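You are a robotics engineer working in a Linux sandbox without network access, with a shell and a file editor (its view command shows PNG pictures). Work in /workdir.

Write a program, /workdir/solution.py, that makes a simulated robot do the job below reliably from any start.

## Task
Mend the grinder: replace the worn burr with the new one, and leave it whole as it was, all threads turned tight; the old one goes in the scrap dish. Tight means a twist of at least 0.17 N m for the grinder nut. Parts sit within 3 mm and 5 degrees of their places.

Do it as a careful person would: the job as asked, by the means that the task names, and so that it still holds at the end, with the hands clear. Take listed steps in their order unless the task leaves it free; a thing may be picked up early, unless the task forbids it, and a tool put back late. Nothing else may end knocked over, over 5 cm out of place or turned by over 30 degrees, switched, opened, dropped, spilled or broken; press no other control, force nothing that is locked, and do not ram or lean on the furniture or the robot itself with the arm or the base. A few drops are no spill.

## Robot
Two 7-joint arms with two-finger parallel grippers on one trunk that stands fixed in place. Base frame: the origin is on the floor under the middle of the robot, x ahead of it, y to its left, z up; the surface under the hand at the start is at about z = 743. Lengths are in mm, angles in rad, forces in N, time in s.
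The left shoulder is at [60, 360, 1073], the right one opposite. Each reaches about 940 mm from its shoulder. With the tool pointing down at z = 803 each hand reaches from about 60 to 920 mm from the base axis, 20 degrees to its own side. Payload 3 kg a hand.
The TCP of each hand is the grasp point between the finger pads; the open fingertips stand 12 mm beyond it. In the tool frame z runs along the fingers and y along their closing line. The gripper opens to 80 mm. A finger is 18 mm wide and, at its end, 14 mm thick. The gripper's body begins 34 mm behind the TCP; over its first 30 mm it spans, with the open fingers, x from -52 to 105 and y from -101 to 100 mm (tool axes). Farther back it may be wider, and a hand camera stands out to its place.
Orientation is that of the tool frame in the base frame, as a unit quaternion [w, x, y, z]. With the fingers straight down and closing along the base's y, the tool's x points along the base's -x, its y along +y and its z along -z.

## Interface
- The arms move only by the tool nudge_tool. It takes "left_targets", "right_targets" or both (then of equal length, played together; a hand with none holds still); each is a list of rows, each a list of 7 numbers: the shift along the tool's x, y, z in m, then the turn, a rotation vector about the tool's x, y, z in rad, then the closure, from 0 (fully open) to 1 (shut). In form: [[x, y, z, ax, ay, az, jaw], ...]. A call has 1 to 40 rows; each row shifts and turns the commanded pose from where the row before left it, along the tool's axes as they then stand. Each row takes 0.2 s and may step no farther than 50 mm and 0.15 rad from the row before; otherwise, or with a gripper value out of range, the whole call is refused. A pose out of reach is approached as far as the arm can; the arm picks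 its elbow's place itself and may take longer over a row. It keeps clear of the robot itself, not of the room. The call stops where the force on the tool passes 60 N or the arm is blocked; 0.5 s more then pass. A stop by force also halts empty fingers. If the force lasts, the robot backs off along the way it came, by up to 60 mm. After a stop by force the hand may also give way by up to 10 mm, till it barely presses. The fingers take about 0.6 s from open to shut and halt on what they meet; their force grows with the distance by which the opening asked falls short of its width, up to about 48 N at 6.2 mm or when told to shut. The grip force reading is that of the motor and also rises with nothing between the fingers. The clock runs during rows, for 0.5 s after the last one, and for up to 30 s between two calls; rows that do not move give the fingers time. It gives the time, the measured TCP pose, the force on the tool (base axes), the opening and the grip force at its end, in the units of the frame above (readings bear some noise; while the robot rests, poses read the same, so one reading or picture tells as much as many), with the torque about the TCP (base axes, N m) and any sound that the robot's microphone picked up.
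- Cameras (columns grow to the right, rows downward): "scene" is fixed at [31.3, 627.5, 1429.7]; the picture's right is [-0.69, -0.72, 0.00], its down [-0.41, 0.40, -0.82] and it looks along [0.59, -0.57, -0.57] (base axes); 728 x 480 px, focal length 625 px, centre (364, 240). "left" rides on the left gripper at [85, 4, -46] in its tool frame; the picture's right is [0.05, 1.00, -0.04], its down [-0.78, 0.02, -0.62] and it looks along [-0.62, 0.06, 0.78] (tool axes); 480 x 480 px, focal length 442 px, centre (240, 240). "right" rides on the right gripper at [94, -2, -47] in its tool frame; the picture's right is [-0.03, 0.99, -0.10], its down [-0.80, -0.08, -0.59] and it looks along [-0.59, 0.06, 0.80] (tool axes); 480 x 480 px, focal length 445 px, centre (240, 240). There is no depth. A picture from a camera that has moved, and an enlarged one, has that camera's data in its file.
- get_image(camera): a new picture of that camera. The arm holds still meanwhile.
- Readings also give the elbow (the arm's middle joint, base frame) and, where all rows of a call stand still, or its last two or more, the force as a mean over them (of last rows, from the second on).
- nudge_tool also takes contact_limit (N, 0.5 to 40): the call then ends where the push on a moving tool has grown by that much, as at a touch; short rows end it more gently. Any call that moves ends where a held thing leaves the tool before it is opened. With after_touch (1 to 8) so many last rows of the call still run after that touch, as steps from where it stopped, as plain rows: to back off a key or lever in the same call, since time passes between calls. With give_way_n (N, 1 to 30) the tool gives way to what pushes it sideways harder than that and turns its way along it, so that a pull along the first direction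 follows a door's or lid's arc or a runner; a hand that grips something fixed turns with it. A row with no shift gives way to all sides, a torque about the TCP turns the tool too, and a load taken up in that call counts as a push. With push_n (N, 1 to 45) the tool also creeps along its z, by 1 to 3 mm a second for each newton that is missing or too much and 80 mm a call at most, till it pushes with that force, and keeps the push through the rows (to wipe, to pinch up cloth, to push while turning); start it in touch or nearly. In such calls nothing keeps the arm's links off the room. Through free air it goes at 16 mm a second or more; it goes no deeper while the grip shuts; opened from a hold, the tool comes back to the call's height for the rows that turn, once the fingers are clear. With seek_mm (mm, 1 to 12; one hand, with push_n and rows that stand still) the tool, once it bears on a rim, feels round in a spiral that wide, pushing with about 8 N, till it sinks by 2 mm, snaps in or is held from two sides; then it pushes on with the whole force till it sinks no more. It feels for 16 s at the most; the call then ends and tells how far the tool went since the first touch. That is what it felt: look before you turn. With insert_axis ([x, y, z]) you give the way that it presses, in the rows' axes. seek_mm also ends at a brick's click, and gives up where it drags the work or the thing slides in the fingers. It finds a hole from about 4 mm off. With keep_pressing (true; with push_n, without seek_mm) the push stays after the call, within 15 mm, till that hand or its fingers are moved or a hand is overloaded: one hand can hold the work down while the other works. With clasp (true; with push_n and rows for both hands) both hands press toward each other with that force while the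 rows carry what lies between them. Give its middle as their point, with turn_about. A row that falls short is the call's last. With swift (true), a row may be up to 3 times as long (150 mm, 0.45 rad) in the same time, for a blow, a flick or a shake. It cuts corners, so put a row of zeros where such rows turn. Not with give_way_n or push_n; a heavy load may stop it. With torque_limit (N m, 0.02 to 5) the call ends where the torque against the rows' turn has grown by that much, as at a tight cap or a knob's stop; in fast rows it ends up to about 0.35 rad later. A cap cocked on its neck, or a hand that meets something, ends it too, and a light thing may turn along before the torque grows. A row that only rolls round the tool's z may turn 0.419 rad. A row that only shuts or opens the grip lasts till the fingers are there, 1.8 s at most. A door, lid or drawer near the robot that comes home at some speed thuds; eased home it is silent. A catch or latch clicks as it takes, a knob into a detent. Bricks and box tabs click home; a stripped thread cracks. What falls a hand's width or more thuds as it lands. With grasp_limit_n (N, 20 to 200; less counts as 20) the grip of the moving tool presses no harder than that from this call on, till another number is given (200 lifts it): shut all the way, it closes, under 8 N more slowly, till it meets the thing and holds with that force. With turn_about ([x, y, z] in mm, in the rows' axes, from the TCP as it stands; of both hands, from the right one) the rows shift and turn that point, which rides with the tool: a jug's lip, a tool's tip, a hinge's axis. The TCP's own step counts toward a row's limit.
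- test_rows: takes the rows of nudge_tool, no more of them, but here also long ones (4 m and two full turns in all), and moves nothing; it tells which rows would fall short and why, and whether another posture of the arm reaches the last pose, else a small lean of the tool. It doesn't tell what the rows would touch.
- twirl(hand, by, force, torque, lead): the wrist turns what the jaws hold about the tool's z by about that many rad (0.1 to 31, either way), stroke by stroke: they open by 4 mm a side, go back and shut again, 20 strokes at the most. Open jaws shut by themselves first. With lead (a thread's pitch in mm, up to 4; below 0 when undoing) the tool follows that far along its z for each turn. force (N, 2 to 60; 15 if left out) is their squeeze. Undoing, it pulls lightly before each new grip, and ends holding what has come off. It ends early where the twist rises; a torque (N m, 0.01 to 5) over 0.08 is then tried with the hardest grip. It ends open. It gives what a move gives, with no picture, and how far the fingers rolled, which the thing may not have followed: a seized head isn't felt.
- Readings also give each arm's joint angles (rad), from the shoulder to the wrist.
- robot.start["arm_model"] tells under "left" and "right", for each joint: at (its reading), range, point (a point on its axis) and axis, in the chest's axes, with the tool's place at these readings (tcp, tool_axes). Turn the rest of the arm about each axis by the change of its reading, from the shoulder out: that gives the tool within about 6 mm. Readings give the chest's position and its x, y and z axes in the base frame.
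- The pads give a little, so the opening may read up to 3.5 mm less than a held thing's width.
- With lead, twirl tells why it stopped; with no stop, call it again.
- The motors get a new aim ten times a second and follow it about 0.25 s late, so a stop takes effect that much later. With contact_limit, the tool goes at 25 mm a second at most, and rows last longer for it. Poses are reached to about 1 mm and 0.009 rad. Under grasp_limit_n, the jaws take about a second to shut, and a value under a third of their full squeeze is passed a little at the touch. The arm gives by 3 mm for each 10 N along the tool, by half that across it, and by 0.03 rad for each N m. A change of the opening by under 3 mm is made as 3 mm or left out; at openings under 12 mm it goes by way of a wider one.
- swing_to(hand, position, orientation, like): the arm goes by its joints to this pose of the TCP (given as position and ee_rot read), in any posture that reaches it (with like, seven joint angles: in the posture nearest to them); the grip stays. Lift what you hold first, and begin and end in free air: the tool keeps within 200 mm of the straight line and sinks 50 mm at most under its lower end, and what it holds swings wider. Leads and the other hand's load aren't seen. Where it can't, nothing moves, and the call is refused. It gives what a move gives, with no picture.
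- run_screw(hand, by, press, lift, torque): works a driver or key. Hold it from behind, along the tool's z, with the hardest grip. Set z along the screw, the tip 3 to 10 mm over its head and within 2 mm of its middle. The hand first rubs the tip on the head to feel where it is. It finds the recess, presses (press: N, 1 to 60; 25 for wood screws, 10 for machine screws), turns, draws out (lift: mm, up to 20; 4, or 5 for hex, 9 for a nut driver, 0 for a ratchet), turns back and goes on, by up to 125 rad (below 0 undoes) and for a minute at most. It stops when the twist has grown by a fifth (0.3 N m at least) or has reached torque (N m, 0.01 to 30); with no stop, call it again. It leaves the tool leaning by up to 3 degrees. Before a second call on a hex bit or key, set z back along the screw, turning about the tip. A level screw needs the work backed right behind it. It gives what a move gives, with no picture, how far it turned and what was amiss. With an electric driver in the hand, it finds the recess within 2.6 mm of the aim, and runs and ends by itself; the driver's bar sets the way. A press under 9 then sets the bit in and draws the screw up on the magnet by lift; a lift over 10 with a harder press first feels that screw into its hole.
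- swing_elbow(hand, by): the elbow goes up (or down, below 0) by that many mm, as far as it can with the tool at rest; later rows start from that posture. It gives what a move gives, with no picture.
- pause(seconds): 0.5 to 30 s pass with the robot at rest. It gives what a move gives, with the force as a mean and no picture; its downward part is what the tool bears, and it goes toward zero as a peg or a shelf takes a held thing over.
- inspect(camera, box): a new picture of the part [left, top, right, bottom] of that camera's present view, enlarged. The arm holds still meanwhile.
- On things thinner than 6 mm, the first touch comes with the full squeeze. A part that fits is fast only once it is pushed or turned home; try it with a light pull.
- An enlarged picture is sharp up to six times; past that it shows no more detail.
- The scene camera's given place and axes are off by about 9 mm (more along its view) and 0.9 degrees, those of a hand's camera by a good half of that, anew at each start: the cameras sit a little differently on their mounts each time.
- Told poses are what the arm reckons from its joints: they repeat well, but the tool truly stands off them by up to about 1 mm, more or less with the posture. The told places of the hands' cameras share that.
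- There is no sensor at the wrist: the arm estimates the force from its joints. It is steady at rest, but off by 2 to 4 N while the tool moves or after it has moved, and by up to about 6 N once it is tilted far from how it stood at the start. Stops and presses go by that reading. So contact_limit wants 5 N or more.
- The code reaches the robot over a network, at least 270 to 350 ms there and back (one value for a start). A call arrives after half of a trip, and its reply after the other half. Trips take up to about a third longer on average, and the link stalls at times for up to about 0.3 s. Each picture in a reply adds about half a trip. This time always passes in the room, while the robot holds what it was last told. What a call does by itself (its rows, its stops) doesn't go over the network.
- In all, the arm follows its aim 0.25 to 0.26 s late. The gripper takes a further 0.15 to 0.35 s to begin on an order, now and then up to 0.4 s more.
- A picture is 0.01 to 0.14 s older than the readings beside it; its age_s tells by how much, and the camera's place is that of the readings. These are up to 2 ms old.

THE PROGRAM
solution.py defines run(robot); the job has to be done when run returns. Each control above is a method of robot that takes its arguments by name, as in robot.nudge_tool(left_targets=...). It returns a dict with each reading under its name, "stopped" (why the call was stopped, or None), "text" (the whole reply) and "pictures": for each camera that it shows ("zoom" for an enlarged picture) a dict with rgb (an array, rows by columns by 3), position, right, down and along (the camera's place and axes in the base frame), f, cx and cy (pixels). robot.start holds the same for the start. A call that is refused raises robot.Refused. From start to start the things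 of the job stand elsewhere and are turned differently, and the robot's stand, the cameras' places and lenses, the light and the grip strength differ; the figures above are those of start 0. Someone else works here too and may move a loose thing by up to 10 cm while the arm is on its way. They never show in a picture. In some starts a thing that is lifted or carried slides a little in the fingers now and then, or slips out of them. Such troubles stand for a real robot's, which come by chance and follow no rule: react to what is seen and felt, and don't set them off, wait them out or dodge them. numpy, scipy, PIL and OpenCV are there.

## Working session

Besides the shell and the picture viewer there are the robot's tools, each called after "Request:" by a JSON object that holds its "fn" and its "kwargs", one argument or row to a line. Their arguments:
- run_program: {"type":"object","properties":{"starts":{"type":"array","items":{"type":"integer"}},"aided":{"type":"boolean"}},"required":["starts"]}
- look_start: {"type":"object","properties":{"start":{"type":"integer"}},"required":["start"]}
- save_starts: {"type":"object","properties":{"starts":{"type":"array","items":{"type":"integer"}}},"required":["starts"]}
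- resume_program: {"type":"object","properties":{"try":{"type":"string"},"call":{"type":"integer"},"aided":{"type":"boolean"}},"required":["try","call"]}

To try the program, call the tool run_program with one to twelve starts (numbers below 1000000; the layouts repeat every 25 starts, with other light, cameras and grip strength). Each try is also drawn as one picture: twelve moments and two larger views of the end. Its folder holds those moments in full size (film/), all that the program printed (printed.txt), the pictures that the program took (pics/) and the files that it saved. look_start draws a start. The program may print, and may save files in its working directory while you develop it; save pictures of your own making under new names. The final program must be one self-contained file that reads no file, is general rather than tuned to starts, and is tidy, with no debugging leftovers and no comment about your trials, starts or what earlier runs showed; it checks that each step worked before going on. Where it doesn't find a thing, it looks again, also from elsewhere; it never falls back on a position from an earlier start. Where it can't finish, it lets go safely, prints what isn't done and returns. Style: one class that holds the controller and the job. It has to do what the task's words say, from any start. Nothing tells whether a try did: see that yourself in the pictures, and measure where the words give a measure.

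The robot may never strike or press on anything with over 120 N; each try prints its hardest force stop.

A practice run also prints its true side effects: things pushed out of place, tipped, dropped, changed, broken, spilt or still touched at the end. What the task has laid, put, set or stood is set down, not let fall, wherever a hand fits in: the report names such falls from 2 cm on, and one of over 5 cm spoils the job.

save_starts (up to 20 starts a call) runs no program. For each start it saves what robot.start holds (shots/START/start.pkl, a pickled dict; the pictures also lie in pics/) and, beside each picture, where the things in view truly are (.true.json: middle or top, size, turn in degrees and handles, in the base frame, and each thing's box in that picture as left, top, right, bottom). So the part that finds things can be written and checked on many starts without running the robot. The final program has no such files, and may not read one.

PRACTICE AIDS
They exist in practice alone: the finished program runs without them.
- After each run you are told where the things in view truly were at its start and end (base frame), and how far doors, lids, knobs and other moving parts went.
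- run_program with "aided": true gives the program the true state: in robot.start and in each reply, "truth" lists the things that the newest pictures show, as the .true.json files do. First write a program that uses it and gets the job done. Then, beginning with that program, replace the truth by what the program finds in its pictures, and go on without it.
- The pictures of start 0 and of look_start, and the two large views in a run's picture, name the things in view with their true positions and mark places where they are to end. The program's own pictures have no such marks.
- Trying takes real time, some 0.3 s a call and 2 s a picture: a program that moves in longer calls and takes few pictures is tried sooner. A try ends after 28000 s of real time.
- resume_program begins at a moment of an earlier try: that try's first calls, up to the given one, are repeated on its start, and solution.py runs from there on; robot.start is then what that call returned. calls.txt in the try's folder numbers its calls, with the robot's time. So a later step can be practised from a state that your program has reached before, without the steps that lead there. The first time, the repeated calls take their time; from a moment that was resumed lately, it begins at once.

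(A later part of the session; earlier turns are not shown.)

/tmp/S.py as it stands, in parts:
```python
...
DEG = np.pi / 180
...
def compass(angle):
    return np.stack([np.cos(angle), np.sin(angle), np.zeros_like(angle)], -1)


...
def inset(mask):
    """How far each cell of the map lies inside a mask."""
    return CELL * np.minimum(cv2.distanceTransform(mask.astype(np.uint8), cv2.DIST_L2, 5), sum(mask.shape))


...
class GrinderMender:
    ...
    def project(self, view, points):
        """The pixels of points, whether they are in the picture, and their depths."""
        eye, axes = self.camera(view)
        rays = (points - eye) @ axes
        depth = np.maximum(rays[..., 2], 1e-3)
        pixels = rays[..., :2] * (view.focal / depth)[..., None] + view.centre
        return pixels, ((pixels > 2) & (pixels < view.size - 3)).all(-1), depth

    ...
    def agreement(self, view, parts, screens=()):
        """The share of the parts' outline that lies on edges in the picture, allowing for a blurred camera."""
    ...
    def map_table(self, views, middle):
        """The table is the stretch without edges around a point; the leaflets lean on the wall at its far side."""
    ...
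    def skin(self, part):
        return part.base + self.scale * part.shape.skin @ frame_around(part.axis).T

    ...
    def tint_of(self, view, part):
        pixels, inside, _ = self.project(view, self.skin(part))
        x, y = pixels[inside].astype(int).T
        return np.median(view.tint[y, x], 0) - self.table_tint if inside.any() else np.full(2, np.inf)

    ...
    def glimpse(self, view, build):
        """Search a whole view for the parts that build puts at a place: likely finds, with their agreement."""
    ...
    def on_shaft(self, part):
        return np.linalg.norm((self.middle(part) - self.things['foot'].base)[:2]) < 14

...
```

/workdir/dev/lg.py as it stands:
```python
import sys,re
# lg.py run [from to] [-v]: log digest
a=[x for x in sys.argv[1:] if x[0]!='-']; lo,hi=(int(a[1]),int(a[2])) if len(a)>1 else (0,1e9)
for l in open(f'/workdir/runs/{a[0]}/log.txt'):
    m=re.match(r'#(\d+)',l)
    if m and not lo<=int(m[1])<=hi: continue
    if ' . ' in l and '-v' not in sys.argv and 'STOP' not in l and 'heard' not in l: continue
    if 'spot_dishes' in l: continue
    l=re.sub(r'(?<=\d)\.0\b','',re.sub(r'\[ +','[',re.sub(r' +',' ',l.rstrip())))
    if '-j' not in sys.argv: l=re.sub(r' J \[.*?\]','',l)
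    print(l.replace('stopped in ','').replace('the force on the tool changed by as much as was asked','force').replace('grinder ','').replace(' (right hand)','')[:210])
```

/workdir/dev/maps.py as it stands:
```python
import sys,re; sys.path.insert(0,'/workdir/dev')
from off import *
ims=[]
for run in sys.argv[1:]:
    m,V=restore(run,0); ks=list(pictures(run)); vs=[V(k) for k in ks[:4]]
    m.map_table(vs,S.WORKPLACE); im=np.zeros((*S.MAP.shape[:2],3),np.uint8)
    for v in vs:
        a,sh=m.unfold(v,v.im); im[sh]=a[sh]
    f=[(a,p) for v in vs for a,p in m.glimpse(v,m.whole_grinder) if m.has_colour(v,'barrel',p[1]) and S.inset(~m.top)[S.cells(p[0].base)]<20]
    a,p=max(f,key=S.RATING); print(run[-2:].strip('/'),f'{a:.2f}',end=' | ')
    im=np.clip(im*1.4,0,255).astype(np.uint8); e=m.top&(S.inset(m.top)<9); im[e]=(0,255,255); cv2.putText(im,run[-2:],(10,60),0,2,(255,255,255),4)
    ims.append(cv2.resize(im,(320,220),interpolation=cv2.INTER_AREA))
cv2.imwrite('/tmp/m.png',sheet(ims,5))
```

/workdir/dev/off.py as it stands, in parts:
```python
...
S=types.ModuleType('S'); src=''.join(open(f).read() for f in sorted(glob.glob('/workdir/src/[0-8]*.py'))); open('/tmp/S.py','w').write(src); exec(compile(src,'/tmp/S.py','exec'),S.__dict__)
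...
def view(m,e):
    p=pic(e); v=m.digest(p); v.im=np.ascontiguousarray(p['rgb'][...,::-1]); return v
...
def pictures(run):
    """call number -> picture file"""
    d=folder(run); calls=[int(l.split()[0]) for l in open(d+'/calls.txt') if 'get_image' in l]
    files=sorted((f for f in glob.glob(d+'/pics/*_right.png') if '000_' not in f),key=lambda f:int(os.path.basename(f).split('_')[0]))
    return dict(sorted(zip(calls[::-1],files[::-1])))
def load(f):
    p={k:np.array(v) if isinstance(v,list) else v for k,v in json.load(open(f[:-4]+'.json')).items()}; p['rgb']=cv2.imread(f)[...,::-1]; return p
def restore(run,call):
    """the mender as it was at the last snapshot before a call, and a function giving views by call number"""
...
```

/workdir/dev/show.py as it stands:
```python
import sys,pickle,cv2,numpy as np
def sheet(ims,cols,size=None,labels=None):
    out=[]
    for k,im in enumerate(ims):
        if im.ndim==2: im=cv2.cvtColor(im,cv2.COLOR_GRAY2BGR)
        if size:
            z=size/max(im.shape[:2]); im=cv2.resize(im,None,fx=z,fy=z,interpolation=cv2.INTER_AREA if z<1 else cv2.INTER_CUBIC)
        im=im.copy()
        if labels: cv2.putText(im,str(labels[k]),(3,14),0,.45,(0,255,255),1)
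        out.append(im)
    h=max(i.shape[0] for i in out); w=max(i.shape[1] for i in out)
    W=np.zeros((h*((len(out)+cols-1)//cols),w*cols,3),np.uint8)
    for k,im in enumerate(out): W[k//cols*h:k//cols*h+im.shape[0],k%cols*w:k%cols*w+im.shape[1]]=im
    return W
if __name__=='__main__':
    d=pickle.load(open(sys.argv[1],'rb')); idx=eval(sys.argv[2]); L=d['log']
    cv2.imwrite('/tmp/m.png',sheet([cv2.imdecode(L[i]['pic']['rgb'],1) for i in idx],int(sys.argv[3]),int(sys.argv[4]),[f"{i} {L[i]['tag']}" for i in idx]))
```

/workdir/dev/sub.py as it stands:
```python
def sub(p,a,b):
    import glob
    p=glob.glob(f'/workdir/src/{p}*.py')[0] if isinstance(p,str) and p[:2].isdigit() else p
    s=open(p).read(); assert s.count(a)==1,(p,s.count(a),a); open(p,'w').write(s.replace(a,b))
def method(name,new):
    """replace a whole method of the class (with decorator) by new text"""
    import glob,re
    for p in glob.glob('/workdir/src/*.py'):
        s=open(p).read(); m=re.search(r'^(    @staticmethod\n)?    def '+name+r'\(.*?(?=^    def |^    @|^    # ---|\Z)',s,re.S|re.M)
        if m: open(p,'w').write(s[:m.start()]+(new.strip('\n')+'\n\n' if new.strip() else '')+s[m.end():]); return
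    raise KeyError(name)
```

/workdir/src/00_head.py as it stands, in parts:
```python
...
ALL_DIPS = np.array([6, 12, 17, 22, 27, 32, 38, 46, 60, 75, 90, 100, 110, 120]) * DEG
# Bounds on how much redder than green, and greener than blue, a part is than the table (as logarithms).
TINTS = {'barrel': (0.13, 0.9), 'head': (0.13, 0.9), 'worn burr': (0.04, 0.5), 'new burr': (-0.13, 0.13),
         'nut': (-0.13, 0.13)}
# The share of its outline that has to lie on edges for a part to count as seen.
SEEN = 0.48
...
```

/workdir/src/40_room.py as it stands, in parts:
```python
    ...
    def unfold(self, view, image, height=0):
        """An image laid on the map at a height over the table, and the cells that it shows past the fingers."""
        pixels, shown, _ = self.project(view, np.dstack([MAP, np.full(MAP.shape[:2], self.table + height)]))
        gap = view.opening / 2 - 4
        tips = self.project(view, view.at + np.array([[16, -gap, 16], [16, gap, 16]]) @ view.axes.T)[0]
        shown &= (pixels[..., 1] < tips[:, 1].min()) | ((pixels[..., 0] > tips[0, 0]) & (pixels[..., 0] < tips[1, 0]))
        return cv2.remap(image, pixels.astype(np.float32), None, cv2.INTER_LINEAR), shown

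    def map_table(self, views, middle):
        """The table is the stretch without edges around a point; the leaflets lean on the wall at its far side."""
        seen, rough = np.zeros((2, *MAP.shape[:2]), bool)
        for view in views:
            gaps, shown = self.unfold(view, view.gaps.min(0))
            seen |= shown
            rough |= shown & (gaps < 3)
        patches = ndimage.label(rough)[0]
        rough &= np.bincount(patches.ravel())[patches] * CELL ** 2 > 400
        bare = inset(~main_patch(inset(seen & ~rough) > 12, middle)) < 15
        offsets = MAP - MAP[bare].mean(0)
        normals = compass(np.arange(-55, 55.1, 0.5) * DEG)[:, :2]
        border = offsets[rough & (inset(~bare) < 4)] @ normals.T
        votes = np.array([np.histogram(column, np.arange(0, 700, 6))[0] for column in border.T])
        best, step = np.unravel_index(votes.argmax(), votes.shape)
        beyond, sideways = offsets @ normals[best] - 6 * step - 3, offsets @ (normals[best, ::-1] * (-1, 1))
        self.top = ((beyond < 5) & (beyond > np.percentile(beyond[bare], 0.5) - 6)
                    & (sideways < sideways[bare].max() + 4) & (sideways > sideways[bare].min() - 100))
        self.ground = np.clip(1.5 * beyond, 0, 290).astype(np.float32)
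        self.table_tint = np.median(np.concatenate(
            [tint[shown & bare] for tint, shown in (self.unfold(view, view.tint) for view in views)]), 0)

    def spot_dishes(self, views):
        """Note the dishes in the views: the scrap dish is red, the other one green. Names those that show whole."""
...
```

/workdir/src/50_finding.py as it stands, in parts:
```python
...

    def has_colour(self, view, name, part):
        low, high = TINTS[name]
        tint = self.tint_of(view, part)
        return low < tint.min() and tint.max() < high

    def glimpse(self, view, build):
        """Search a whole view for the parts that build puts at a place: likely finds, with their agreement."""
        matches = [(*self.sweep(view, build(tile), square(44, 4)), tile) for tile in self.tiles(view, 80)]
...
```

View /tmp/m.png

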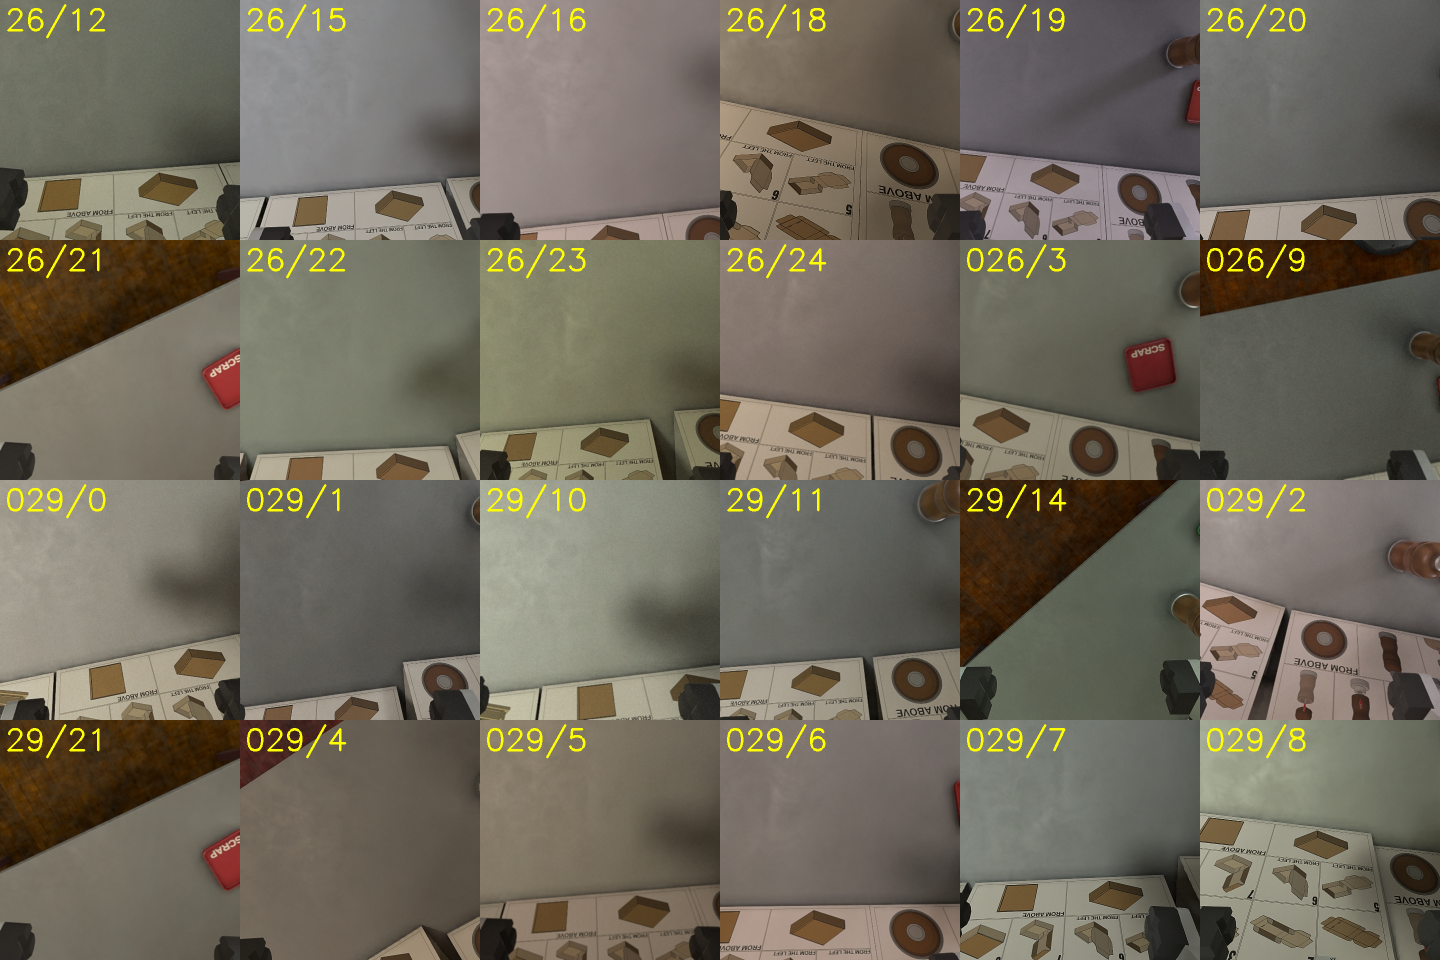

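```bash
cd /workdir && cat > /tmp/e.py <<'EOF'
import sys; sys.path.insert(0,'/workdir/dev')
from sub import *
sub('40',"""        gap = view.opening / 2 - 4
        tips = self.project(view, view.at + np.array([[16, -gap, 16], [16, gap, 16]]) @ view.axes.T)[0]""",
"""        gap = view.opening / 2 - 13
        tips = self.project(view, view.at + np.array([[20, -gap, 18], [20, gap, 18]]) @ view.axes.T)[0]""")
sub('40',"""        normals = compass(np.arange(-55, 55.1, 0.5) * DEG)[:, :2]
        border = offsets[rough & (inset(~bare) < 4)] @ normals.T
        votes = np.array([np.histogram(column, np.arange(0, 700, 6))[0] for column in border.T])
        best, step = np.unravel_index(votes.argmax(), votes.shape)
        beyond, sideways = offsets @ normals[best] - 6 * step - 3, offsets @ (normals[best, ::-1] * (-1, 1))
        self.top = ((beyond < 5) & (beyond > np.percentile(beyond[bare], 0.5) - 6)
                    & (sideways < sideways[bare].max() + 4) & (sideways > sideways[bare].min() - 100))
        self.ground = np.clip(1.5 * beyond, 0, 290).astype(np.float32)
""","""        border = offsets[rough & (inset(~bare) < 4)]
        ahead, leftward = (compass((np.arange(-55, 55.1, 0.5) + turn) * DEG)[:, :2] for turn in (0, 90))
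        far, near, left = (np.array([np.histogram(border @ normal, np.arange(0, 700, 6))[0] for normal in normals])
                           for normals in (ahead, -ahead, leftward))
        best = np.argmax(far.max(1) + 2 * near.max(1) + left.max(1))
        beyond, past_leaflet = (offsets @ ahead[way] - 6 * far[way].argmax() - 3 for way in (best, far.max(1).argmax()))
        sideways = offsets @ leftward[best]
        self.top = ((beyond < 5) & (beyond > np.percentile(beyond[bare], 0.5) - 6)
                    & (sideways < sideways[bare].max() + 4) & (sideways > sideways[bare].min() - 100))
        self.ground = np.clip(1.5 * np.maximum(beyond, past_leaflet * ~bare), 0, 290).astype(np.float32)
""")
EOF
python /tmp/e.py; ls data/r025 data/r023; python dev/maps.py data/r029/* data/r026/* data/r023/13; ls runs/020_start17/pics | head -3
```

```text
data/r023:
0
13
14
6

data/r025:
1
10
11
12
2
3
4
5
7
8
9
0 0.60 | 1 0.60 | 10 0.51 | 11 0.59 | 14 0.56 | 2 0.55 | 21 0.47 | 4 0.55 | 5 0.51 | 6 0.41 | 7 0.51 | 8 0.64 | 12 0.57 | 15 0.63 | 16 0.39 | 18 0.69 | 19 0.63 | 20 0.56 | 21 0.47 | 000_left.json
000_left.png
000_right.jsonTraceback (most recent call last):
  File "/workdir/dev/maps.py", line 10, in <module>
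    a,p=max(f,key=S.RATING); print(run[-2:].strip('/'),f'{a:.2f}',end=' | ')
        ~~~^^^^^^^^^^^^^^^^
ValueError: max() iterable argument is empty
```

View /tmp/m.png

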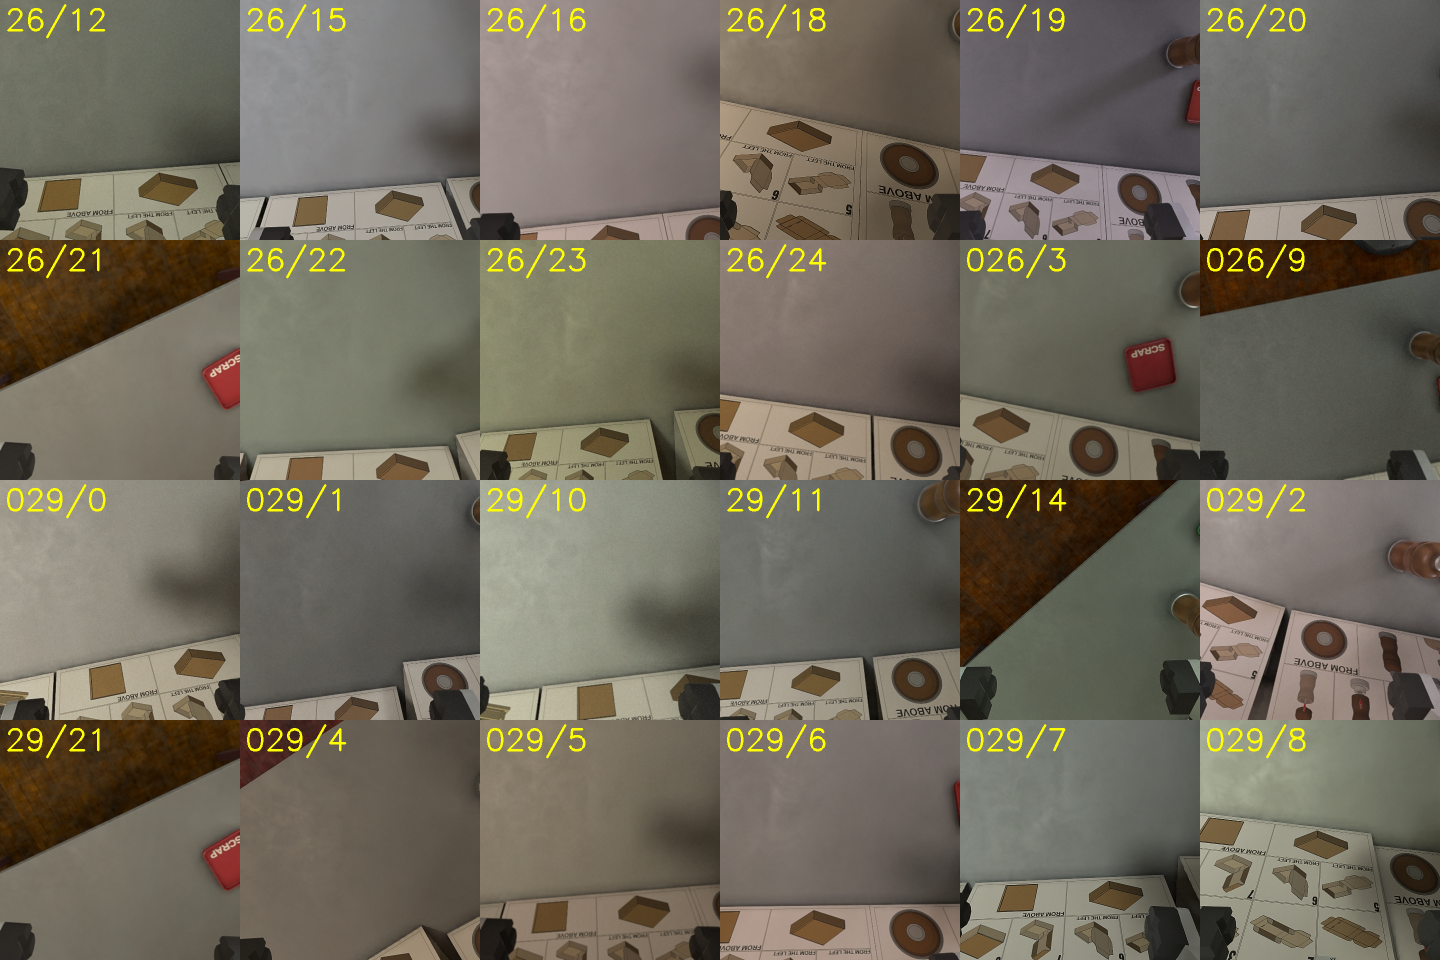

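```bash
cd /workdir && cat > /tmp/t3.py <<'EOF'
import sys,re; sys.path.insert(0,'/workdir/dev')
from off import *
for run in sys.argv[1:]:
    m,V=restore(run,0); ks=list(pictures(run)); vs=[V(k) for k in ks[:4]]
    m.map_table(vs,S.WORKPLACE)
    f=sorted([(a,i,p[0].base,m.tint_of(v,p[1])) for i,v in enumerate(vs) for a,p in m.glimpse(v,m.whole_grinder)],key=S.RATING)[::-1]
    print(run[-5:],m.table_tint,*[f'{a:.2f} v{i} {b[:2].round()} {t}|' for a,i,b,t in f[:3]])
EOF
python /tmp/t3.py data/r026/* data/r029/*; python dev/lg.py 026_start22 0 40 | head
```

```text
26/12 [-0.02  0.13] 0.57 v2 [507.  24.] [0.27 0.29]| 0.37 v3 [508.  24.] [0.28 0.32]| 0.20 v2 [372.  60.] [-0.44  0.27]|
26/15 [0.01 0.  ] 0.63 v2 [576.  77.] [0.23 0.26]| 0.63 v2 [576.  77.] [0.23 0.26]| 0.51 v3 [579.  80.] [0.23 0.24]|
26/16 [0.09 0.02] 0.39 v3 [712. -16.] [0.26 0.25]| 0.26 v3 [704. -16.] [0.25 0.24]| 0.24 v3 [917.  42.] [0.2  0.17]|
26/18 [0.1  0.15] 0.69 v2 [ 511. -100.] [0.22 0.3 ]| 0.52 v1 [ 501. -108.] [0.23 0.46]| 0.29 v2 [ 536. -120.] [0.27 0.29]|
26/19 [ 0.06 -0.06] 0.63 v0 [ 537. -111.] [0.29 0.29]| 0.60 v1 [ 537. -114.] [0.28 0.31]| 0.58 v1 [ 537. -113.] [0.28 0.31]|
26/20 [0.   0.03] 0.56 v3 [593. -68.] [0.21 0.14]| 0.46 v2 [600. -65.] [0.27 0.17]| 0.27 v0 [ 897. -215.] [0.06 0.04]|
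26/21 [0.04 0.12] 0.47 v3 [600. -28.] [0.25 0.25]| 0.46 v2 [599. -25.] [0.29 0.31]| 0.21 v3 [616. -16.] [0.26 0.26]|
26/22 [-0.02  0.14] 0.58 v2 [564.  23.] [0.29 0.12]| 0.57 v3 [557.  24.] [0.29 0.11]| 0.34 v0 [ 920. -380.] [ 0.06 -0.01]|
26/23 [0.01 0.23] 0.55 v2 [460. -44.] [0.23 0.16]| 0.54 v2 [460. -44.] [0.23 0.16]| 0.32 v3 [459. -40.] [0.2  0.09]|
26/24 [0.1  0.07] 0.48 v2 [532. -76.] [0.21 0.2 ]| 0.48 v2 [532. -76.] [0.21 0.2 ]| 0.34 v1 [524. -76.] [0.3  0.31]|
026/3 [-0.01  0.13] 0.46 v2 [ 529. -133.] [0.31 0.23]| 0.43 v0 [ 524. -123.] [0.36 0.32]| 0.39 v1 [ 528. -121.] [0.34 0.27]|
026/9 [-0.02  0.09] 0.46 v3 [656. -92.] [0.24 0.24]| 0.42 v0 [648. -95.] [0.3  0.33]| 0.29 v2 [648. -87.] [0.29 0.33]|
029/0 [0.03 0.1 ] 0.60 v2 [396.  72.] [0.23 0.23]| 0.44 v2 [396.  76.] [0.23 0.25]| 0.21 v0 [ 860. -292.] [0.02 0.03]|
029/1 [0.01 0.05] 0.60 v3 [496. -84.] [0.24 0.22]| 0.43 v1 [495. -79.] [0.27 0.32]| 0.43 v2 [500. -85.] [0.25 0.24]|
29/10 [-0.01  0.12] 0.51 v2 [508.  36.] [0.21 0.19]| 0.46 v3 [503.  33.] [0.24 0.23]| 0.20 v3 [848. -32.] [0.04 0.02]|
29/11 [-0.01  0.05] 0.59 v1 [ 512. -151.] [0.25 0.3 ]| 0.57 v2 [ 516. -141.] [0.27 0.33]| 0.37 v0 [ 519. -151.] [0.25 0.31]|
29/14 [-0.07  0.15] 0.56 v0 [ 701. -107.] [0.31 0.33]| 0.56 v0 [ 701. -107.] [0.31 0.33]| 0.29 v3 [705. -96.] [0.29 0.27]|
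029/2 [0.06 0.03] 0.55 v3 [ 579. -169.] [0.26 0.15]| 0.46 v0 [ 580. -172.] [0.3  0.19]| 0.41 v1 [ 580. -171.] [0.19 0.11]|
29/21 [0.04 0.12] 0.47 v3 [600. -28.] [0.26 0.25]| 0.47 v2 [599. -25.] [0.29 0.31]| 0.20 v2 [637. -29.] [0.29 0.33]|
029/4 [0.08 0.13] 0.55 v3 [592. -84.] [0.22 0.22]| 0.54 v3 [592. -84.] [0.22 0.22]| 0.39 v2 [592. -81.] [0.22 0.3 ]|
029/5 [0.08 0.16] 0.51 v3 [428.  43.] [0.3  0.26]| 0.39 v2 [428.  40.] [0.19 0.08]| 0.28 v2 [416. 116.] [-0.38  0.23]|
029/6 [0.07 0.05] 0.41 v3 [764. -20.] [0.28 0.28]| 0.32 v2 [453.  11.] [-0.45  0.33]| 0.32 v3 [776. -16.] [0.28 0.28]|
029/7 [-0.04  0.06] 0.51 v2 [489.  52.] [0.25 0.25]| 0.41 v3 [480.  52.] [0.29 0.3 ]| 0.26 v3 [479.  80.] [0.3 0.3]|
029/8 [-0.03  0.14] 0.64 v2 [436. -65.] [0.21 0.17]| 0.52 v1 [435. -56.] [0.29 0.25]| 0.27 v2 [436. -76.] [0.23 0.25]|
#0 0s == prepare new burr
#16 19s calibrate -> False
```

```bash
cd /workdir && python dev/lg.py 026_start22 | head -12; grep -h "calibrate ->" runs/02[69]_start*/log.txt | awk '{print $1,$NF}' | tr '\n' ' '; cat dev/cal.py
```

```text
#0 0s == prepare new burr
#16 19s calibrate -> False
#52 71s calibrate -> True
#73 104s confirm new burr -> new burr [540.4 193.8 759.2] tilt 2 err [0.4 -0.2 1.2] truetilt 0
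#73 104s hunt new burr ->
#73 104s prepare new burr -> True
#73 104s == lay_aside nut
#76 109s spot True 0.69 foot [560.6 24.8 822.1] tilt 0 err [0.6 -0.2 -0.9] truetilt 0 | worn burr [560.6 24.8 773.8] tilt 0
#76 109s find nut -> nut [560.3 24.7 899.4] tilt 0 err [0.3 -0.3 0.4] truetilt 0
#79 117s spot True 0.74 foot [560.6 24.6 822.1] tilt 0 err [0.6 -0.4 -0.9] truetilt 0 | worn burr [560.6 24.6 773.8] tilt 0
#82 123s spot True 0.72 foot [560.5 24.6 822.1] tilt 0 err [0.5 -0.4 -0.9] truetilt 0 | worn burr [560.5 24.6 773.8] tilt 0
#86 133s steady ->
#28 True #28 True #28 True #28 True #28 True #28 True #28 True #16 False #52 True #28 True #28 True #28 False #64 True #28 True #28 True #28 True #28 True #28 True #16 False #40 False #64 False #28 True #28 True #28 True #28 True #28 True #28 True #28 True import sys; sys.path.insert(0,'/workdir/dev')
from off import *
def cal(run,ims=None):
    m,V=restore(run,0); ks=list(pictures(run)); far=[V(k) for k in ks[:4]]; near=[V(k) for k in ks[4:9]]; it=iter(near)
    m.look_at=lambda *a: next(it); m.map_table(far)
    finds=[(a,p) for v in far for a,p in m.glimpse(v,m.whole_grinder) if m.has_colour(v,'barrel',p[1]) and S.inset(~m.top)[S.cells(p[0].base)]<20]
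    a,p=max(finds,key=S.RATING); wrong=max([b for b,q in finds if np.linalg.norm(q[0].base-p[0].base)>40],default=0)
    fit=m.fit; got={}
    def f(views,parts,*x,**k):
        fit(views,parts,*x,**k)
        if len(parts)<4: return
        got['s']=f"ag {np.array([m.agreement(v,parts) for v in near])} err {np.array([np.abs(v.error).max() for v in views]).round(1)} eye {(m.eye_at-m.mount[0]).round(1)} sc {m.scale:.3f} z {parts[0].base[2]:.1f} "+str(np.array([m.middle(q)[2]-parts[0].base[2]-m.scale*(S.SEAT[q.kind]+q.shape.height/2) for q in parts[1:]]).round(1))
        if ims is not None: ims[:]=[draw(m,v,parts,420) for v in near]
    m.fit=f; ok=m.calibrate(p[0].base,far); print(run[-7:],f'{a:.2f}/{wrong:.2f}',ok,got.get('s'))
if __name__=='__main__':
    ims=[]
    for r in sys.argv[1:]: cal(r,ims)
    cv2.imwrite('/tmp/m.png',sheet(ims[1:],4))Traceback (most recent call last):
  File "/workdir/dev/lg.py", line 11, in <module>
    print(l.replace('stopped in ','').replace('the force on the tool changed by as much as was asked','force').replace('grinder ','').replace(' (right hand)','')[:210])
    ~~~~~^^^^^^^^^^^^^^^^^^^^^^^^^^^^^^^^^^^^^^^^^^^^^^^^^^^^^^^^^^^^^^^^^^^^^^^^^^^^^^^^^^^^^^^^^^^^^^^^^^^^^^^^^^^^^^^^^^^^^^^^^^^^^^^^^^^^^^^^^^^^^^^^^^^^^^^^^^^^^^^
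BrokenPipeError: [Errno 32] Broken pipe
```

```bash
cd /workdir && cat > dev/tints.py <<'EOF'
import sys,re; sys.path.insert(0,'/workdir/dev')
from off import *
R={}
for run in sys.argv[1:]:
    d=pickle.load(open(run+'/state.pkl','rb')); P=pictures(run); keys=sorted(d['saves'])
    for a,b in zip(keys,keys[1:]):
        if a>420: break
        m,V=restore(run,b if a==0 else a)
        for k in [k for k in P if max(a,28)<k<=b][:7]:
            v=V(k)
            for n,p in m.things.items():
                if n=='foot' or (m.on_shaft(p) and p.kind=='burr' and 'barrel' in m.things and m.on_shaft(m.things['barrel'])): continue
                if m.project(v,m.skin(p))[1].all() and m.agreement(v,[p],[q for q in m.things.values() if q is not p])>0.5:
                    R.setdefault((n,bool(m.on_shaft(p))),{}).setdefault(run[-5:],[]).append(m.tint_of(v,p))
pickle.dump(R,open('/tmp/tints.pkl','wb'))
for n in sorted(R):
    A=np.concatenate(list(R[n].values())); print(n,len(A),*np.percentile(A,[0,3,50,97,100],axis=0))
EOF
time python dev/tints.py data/r026/* data/r029/*
```

```text
('barrel', False) 69 [0.2 0.1] [0.22 0.14] [0.31 0.3 ] [0.36 0.43] [0.38 0.45]
('barrel', True) 335 [0.19 0.12] [0.22 0.16] [0.28 0.28] [0.34 0.41] [0.36 0.47]
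('head', False) 95 [0.21 0.16] [0.22 0.2 ] [0.28 0.3 ] [0.33 0.4 ] [0.36 0.42]
('head', True) 236 [0.18 0.1 ] [0.19 0.13] [0.26 0.25] [0.33 0.37] [0.35 0.38]
('new burr', False) 231 [-0.04 -0.03] [-0.03 -0.02] [0.02 0.03] [0.04 0.07] [0.05 0.1 ]
('new burr', True) 59 [-0.01 -0.01] [-0.   -0.01] [0.04 0.03] [0.06 0.07] [0.06 0.08]
('nut', False) 140 [-0.01 -0.04] [-0.   -0.04] [0.03 0.01] [0.06 0.05] [0.1 0.1]
('nut', True) 123 [-0.   -0.05] [ 0.02 -0.03] [0.07 0.04] [0.12 0.11] [0.13 0.12]
('worn burr', False) 204 [0.06 0.  ] [0.18 0.11] [0.24 0.19] [0.31 0.26] [0.35 0.32]
('worn burr', True) 47 [0.09 0.08] [0.1 0.1] [0.15 0.17] [0.18 0.24] [0.18 0.25]
real	1m18.092s
user	1m11.152s
sys	0m5.628s
```

```bash
cd /workdir && cat > /tmp/e.py <<'EOF'
import sys; sys.path.insert(0,'/workdir/dev')
from sub import *
sub('00',"""# Bounds on how much redder than green, and greener than blue, a part is than the table (as logarithms).
TINTS = {'barrel': (0.13, 0.9), 'head': (0.13, 0.9), 'worn burr': (0.04, 0.5), 'new burr': (-0.13, 0.13),
         'nut': (-0.13, 0.13)}
""","""# Bounds on how much redder than the table a part is, as the logarithm of red over green.
REDNESS = {'barrel': (0.1, 0.55), 'head': (0.1, 0.55), 'worn burr': (0.04, 0.55), 'new burr': (-0.17, 0.15),
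           'nut': (-0.17, 0.18)}
""")
method('tint_of','')
method('has_colour','''
    def has_colour(self, view, name, part):
        pixels, inside, _ = self.project(view, self.skin(part))
        x, y = pixels[inside].astype(int).T
        low, high = REDNESS[name]
        return inside.any() and low < np.median(view.tint[y, x, 0]) - self.table_tint[0] < high
''')
EOF
python /tmp/e.py; python dev/maps.py data/r029/* data/r026/* data/r023/13
```

```text
0 0.60 | 1 0.60 | 10 0.51 | 11 0.59 | 14 0.56 | 2 0.55 | 21 0.47 | 4 0.55 | 5 0.51 | 6 0.41 | 7 0.51 | 8 0.64 | 12 0.57 | 15 0.63 | 16 0.39 | 18 0.69 | 19 0.63 | 20 0.56 | 21 0.47 | 22 0.58 | 23 0.55 | 24 0.48 | 3 0.46 | 9 0.46 | 13 0.52 | 
```

View /tmp/m.png

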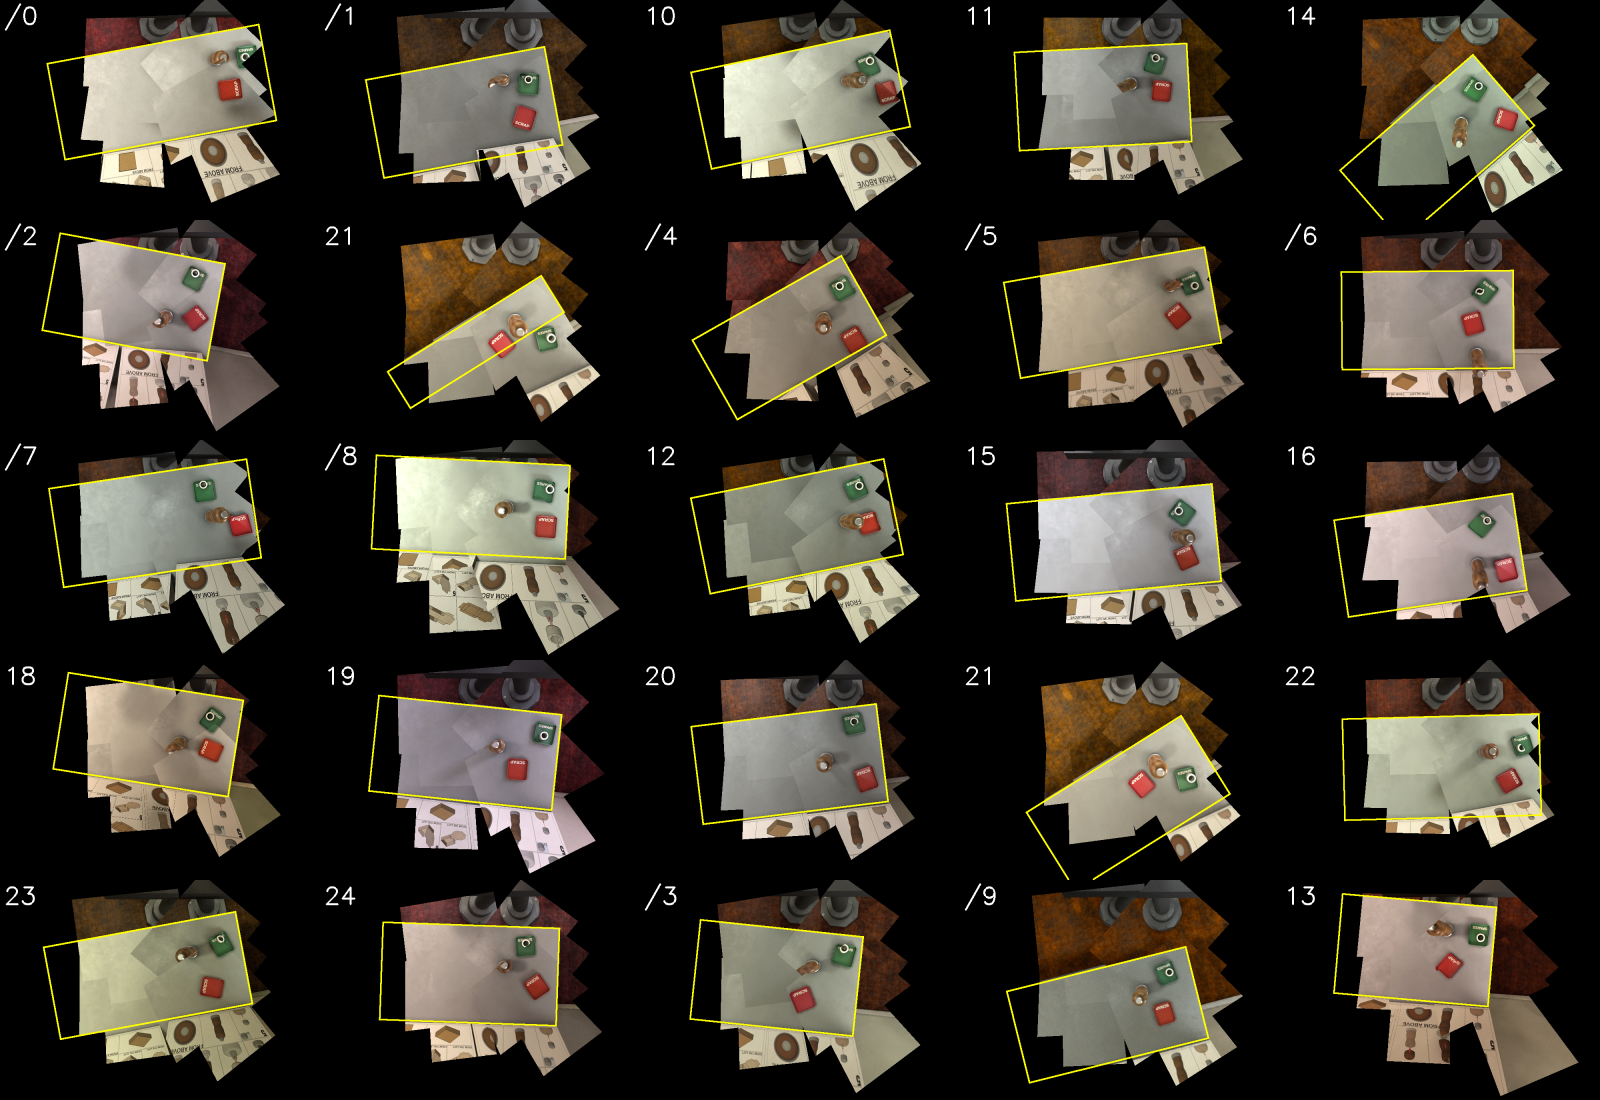

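```bash
cd /workdir && python dev/lg.py 029_start7 170 232 -v | cut -c1-190
```

```text
#171 355s . go>dropping r 12 [329.5 -43 61.3] [101 26] e [-0.9 0.5 0.6] F [3.3 -0.8 -0.2] Tz 0.07 op 48.6
#172 355s spot True 0.83 new burr [317.5 22.6 761.9] tilt 2 err [0.5 0.6 0.9] truetilt 0
#173 357s . go>dropping r 3 [323.8 -14.3 46.1] [101 26] e [-0.8 -0.3 0.1] F [1.3 -3.5 1.6] Tz -0.13 op 48.6
#174 357s spot True 0.86 new burr [317.5 22.3 761.9] tilt 2 err [0.5 0.3 0.9] truetilt 0
#175 360s . creep>dropping r 11 [317.2 22 27.6] [101 26] e [-0.2 -0.2 -0.3] F [2 -1.8 2.2] Tz 0.11 op 48.6
#176 362s . grip>dropping r 1 [317.8 22.2 27.8] [101 26] e [0.4 0 -0.1] F [1.7 -2.1 1.9] Tz 0.03 op 35.7
#176 362s pick new burr -> True
#178 366s TRUE burr [480, 53, 935] tilt 1 yaw -7
#178 366s . go>dropping r 11 [479.1 55.7 203.3] [105 26] e [0.7 -0.8 -0.4] F [1.9 -2.8 1.6] Tz -0.11 op 34.6
#179 369s TRUE burr [479, 54, 882] tilt 1 yaw -7
#179 369s . creep>dropping r 14 [478.6 56.1 150.4] [105 26] e [0.2 -0.4 -0.3] F [2.9 -1.3 0.7] Tz 0.18 op 34.6
#180 374s TRUE burr [479, 53, 814] tilt 5 yaw -8
#180 374s . creep>dropping r 18 [478.7 54.8 82.7] [105 22] e [-0.1 -0.1 -0.7] F [3 -3.2 0.9] Tz 0.12 op 34.6
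#181 377s TRUE burr [478, 55, 778] tilt 4 yaw -7
#181 377s . creep>dropping r 11 [477.9 57 46.6] [105 22] e [0 0 0] F [1 -2.2 1.7] Tz 0.13 op 34.6 STOP row 11: force; the
#182 378s TRUE burr [478, 56, 777] tilt 0 yaw -7
#182 378s . grip>dropping r 1 [478.5 54.7 46.9] [105 22] e [0.6 -2.3 0.3] F [2.2 -3.2 0.9] Tz -0.11 op 48.6
#183 380s . go>dropping r 6 [496.5 -12.7 74.8] [105 22] e [0.7 -2.4 0.4] F [1.8 -2.2 0.6] Tz -0.12 op 48.6
#183 380s slide_on ->
#183 380s put_on new burr -> False
#183 380s == put_on new burr
#184 380s spot True 0.79 foot [478 56.3 824.8] tilt 0 err [0 0.3 0.8] truetilt 0 | new burr [477.9 55.9 778.1] tilt 0 err [-0.1 -0.1 1.1] truetilt 0
#184 380s find new burr -> new burr [477.9 55.9 778.1] tilt 0 err [-0.1 -0.1 1.1] truetilt 0
#184 380s put_on new burr -> True
#184 380s == put_on barrel
#185 380s spot True 0.8 foot [478 56.2 824.8] tilt 0 err [-0 0.2 0.8] truetilt 0 | new burr [477.9 55.7 778.2] tilt 0 err [-0.1 -0.3 1.2] truetilt 0
#185 380s find_stack ->
#187 385s . go>dropping r 9 [528.6 -270.9 223.7] [105 85] e [-0.2 -0.2 0.1] F [-1.1 -0.4 0.6] Tz -0.12 op 48.6
#188 385s spot True 0.87 barrel [550.4 -338.5 793.9] tilt 0 err [0.4 0.5 -0.1] truetilt 0
#188 385s find barrel -> barrel [550.4 -338.5 793.9] tilt 0 err [0.4 0.5 -0.1] truetilt 0
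#190 390s . go>dropping r 15 [517 -403.7 65.1] [63 10] e [0.6 0.3 0.1] F [2.8 -1.6 -0.8] Tz 0.23 op 68.4
#191 390s spot True 0.85 barrel [550.2 -338.6 793.9] tilt 0 err [0.2 0.4 -0.1] truetilt 0
#192 392s . go>dropping r 2 [526.3 -383.8 61.5] [63 10] e [-0.2 0.3 0.4] F [1.7 -4.2 0.6] Tz 0.2 op 68.4
#193 392s spot True 0.88 barrel [550 -338.6 793.9] tilt 0 err [0 0.4 -0.1] truetilt 0
#194 396s . creep>dropping r 14 [549.5 -338.7 51.9] [63 10] e [-0.5 -0.1 -0.1] F [3.2 -4.2 0] Tz 0.23 op 68.4
#195 398s . grip>dropping r 1 [549.5 -338.9 52] [63 10] e [-0.5 -0.3 -0] F [3.1 -4.3 0] Tz 0.22 op 49.8
#195 398s pick barrel -> True
#196 398s DROP barrel
#197 401s TRUE barrel [523, -181, 840] tilt 4 yaw -127
#198 402s . go>dropping r 1 [521.1 -180.8 123.4] [79 10] e [-0.1 -0 -0.7] F [3.8 -5.1 0.6] Tz 0.31 op 56.2
#199 411s TRUE barrel [498, -34, 874] tilt 4 yaw -112
#199 411s . creep>dropping r 40 [495.4 -34.8 157.7] [95 10] e [0.7 0.4 -0.1] F [4.4 -3.5 -0.5] Tz 0.2 op 56.2
#200 416s TRUE foot [471, 67, 828] tilt 9 yaw -114
#200 416s TRUE burr [475, 60, 781] tilt 9 yaw -7
#200 416s TRUE barrel [483, 51, 896] tilt 11 yaw -100
#200 416s . creep>dropping r 25 [478.9 55.7 179.1] [105 10] e [0.8 -0.1 0.1] F [4 -4.3 -0.6] Tz 0.05 op 55.9
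#201 421s TRUE foot [468, 71, 829] tilt 13 yaw -114
#201 421s TRUE burr [473, 63, 783] tilt 13 yaw -6
#201 421s TRUE barrel [484, 49, 844] tilt 13 yaw -99
#201 421s . creep>dropping r 18 [480.4 55.1 126.8] [105 10] e [0 0 0] F [5.3 -4.1 1.7] Tz 0.13 op 55.9 STOP row 17: force; the
#202 422s . creep>dropping r 16 [480.1 55.4 126.9] [105 10] e [0 0 0] F [4.8 -4.7 1.1] Tz 0.02 op 55.9 STOP row 3: force; the
#203 423s TRUE barrel [481, 48, 848] tilt 14 yaw -98
#203 423s . go>dropping r 2 [477 55.6 130.4] [105 10] e [-1.1 -0.2 0.5] F [5 -4.1 -0.3] Tz -0.14 op 55.9
#204 425s TRUE foot [468, 73, 829] tilt 14 yaw -114
#204 425s TRUE barrel [482, 49, 845] tilt 14 yaw -98
#204 425s . creep>dropping r 16 [477.6 56.1 127.6] [105 10] e [0 0 0] F [4.1 -4.2 0.5] Tz 0.05 op 55.9 STOP row 3: force; the
#205 426s TRUE barrel [481, 50, 848] tilt 15 yaw -99
#205 426s . go>dropping r 2 [477 57.6 130.9] [105 10] e [-0.7 0.1 0.3] F [4.8 -4.3 -1.2] Tz 0.08 op 55.9
#206 427s TRUE barrel [482, 49, 845] tilt 14 yaw -99
#206 427s . creep>dropping r 17 [477.6 56.8 127.8] [105 10] e [0 0 0] F [4.7 -4.8 0.7] Tz 0.05 op 55.9 STOP row 3: force; the
#207 429s TRUE barrel [482, 48, 848] tilt 14 yaw -99
#207 429s . go>dropping r 2 [478.4 55 130.4] [105 10] e [-0.1 1 -0.4] F [4.3 -3.5 1.3] Tz -0.09 op 55.9
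#208 430s TRUE barrel [483, 48, 844] tilt 13 yaw -99
#208 430s . creep>dropping r 17 [479.1 54.3 127.1] [105 10] e [0 0 0] F [3.3 -3.4 1.7] Tz -0.13 op 55.9 STOP row 3: force; the
#209 431s TRUE barrel [480, 48, 848] tilt 14 yaw -98
#209 431s . go>dropping r 2 [475.9 55.5 130.4] [105 10] e [-0.4 0.1 0.3] F [3.7 -4.3 1.8] Tz -0.23 op 55.9
#210 433s TRUE barrel [480, 48, 845] tilt 14 yaw -98
#210 433s . creep>dropping r 16 [476 55.3 127.7] [105 10] e [0 0 0] F [4.1 -4.6 3.8] Tz 0 op 55.9 STOP row 3: force; the
#211 434s TRUE barrel [483, 49, 848] tilt 14 yaw -99
#211 434s . go>dropping r 2 [479.1 56.6 130.2] [105 10] e [-0.8 0.3 -0.5] F [3.1 -3.6 0.8] Tz -0.06 op 55.9
#212 436s TRUE barrel [484, 49, 844] tilt 13 yaw -99
#212 436s . creep>dropping r 17 [479.8 55.7 127.2] [105 10] e [0 0 0] F [4.2 -3.7 2.4] Tz -0.01 op 55.9 STOP row 3: force; the
#213 437s TRUE barrel [481, 50, 848] tilt 14 yaw -98
#213 437s . go>dropping r 2 [477.4 56.8 130.3] [105 10] e [-0.7 1 0.1] F [3 -4.7 1.9] Tz -0.34 op 55.9
#214 438s TRUE barrel [482, 49, 845] tilt 14 yaw -98
#214 438s . creep>dropping r 16 [478.3 56.2 127.4] [105 11] e [0 0 0] F [2.3 -5.7 2.6] Tz -0.26 op 55.9 STOP row 3: force; the
#215 439s TRUE foot [472, 70, 829] tilt 10 yaw -112
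#215 439s TRUE burr [475, 63, 782] tilt 10 yaw -4
#215 439s TRUE barrel [486, 45, 842] tilt 11 yaw -100
#215 439s . grip>dropping r 1 [478 56.1 127.6] [105 11] e [-0.3 -0.1 0.2] F [2.9 -5.7 3] Tz -0.23 op 68.8
#216 441s TRUE foot [479, 57, 824] tilt 0 yaw -111
#216 441s TRUE burr [478, 58, 777] tilt 0 yaw -4
#216 441s TRUE barrel [506, -72, 777] tilt 90 yaw 53
#216 441s . go>dropping r 6 [496.4 -14.4 140.6] [105 11] e [-1.1 0.6 -0.5] F [1.7 -2.4 1.3] Tz -0.16 op 68.8
#216 441s slide_on ->
#216 441s put_on barrel -> False
#216 441s == put_on barrel
#217 441s TRUE barrel [486, -98, 777] tilt 90 yaw 53
#217 441s spot False 0.39 foot [478 56.2 824.8] tilt 0 err [-1 -0.8 0.8] truetilt 0 | barrel [478 56.2 813.7] tilt 0 err [-8 154.2 36.7] truetilt 90
#218 441s TRUE barrel [466, -125, 776] tilt 90 yaw -127
#218 441s TRUE head [459, -194, 769] tilt 0 yaw -130
#218 441s spot True 0.71 foot [478.4 57.7 824.8] tilt 0 err [-0.6 0.7 0.8] truetilt 0 | new burr [478.2 57.8 778.3] tilt 0 err [0.2 -0.2 1.3] truetilt 0
#218 441s find_stack ->
#220 448s . go>dropping r 19 [462.5 44.7 401.3] [225 60] e [0.2 -0.5 -0.7] F [-1.1 -1.6 1.7] Tz -0.12 op 68.8
#223 456s . go>dropping r 12 [407.6 -96.2 196.9] [150 85] e [-0.7 0.5 0.2] F [0.5 0.2 0.9] Tz 0.07 op 68.8
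#226 461s . go>dropping r 17 [469.7 -189.8 196.7] [270 85] e [0.2 0.5 0.1] F [1.4 -1.7 0.8] Tz 0.03 op 68.8
#227 461s confirm barrel -> barrel [465.1 -125.4 777.1] tilt 91 err [0.1 0.6 1.1] truetilt 90
#227 461s hunt barrel ->
#227 461s find barrel -> barrel [465.1 -125.4 777.1] tilt 91 err [0.1 0.6 1.1] truetilt 90
#227 461s pick barrel -> False
#227 461s !! put_on barrel LookupError('the hand does not get at the barrel')
#228 466s . grip>dropping r 1 [469.6 -189.7 196.8] [270 85] e [0 0.4 0.2] F [1.5 -1.6 0.7] Tz 0.07 op 79.8
#229 469s . creep>dropping r 12 [469.9 -186.1 241.4] [270 85] e [0.3 0.1 -0.1] F [0.1 -1.5 1.9] Tz -0.08 op 79.8
#229 469s recover ->
#229 469s == put_on barrel
#231 472s . go>dropping r 5 [481.7 -32.1 282.6] [270 85] e [0.9 -0.8 0.6] F [0.6 -2.7 0.9] Tz 0.02 op 79.8
#232 472s spot True 0.74 foot [478.3 57.2 824.8] tilt 0 err [-0.7 0.2 0.8] truetilt 0 | new burr [477.9 57.4 778.3] tilt 0 err [-0.1 -0.6 1.3] truetilt 0
#232 472s find_stack ->
```

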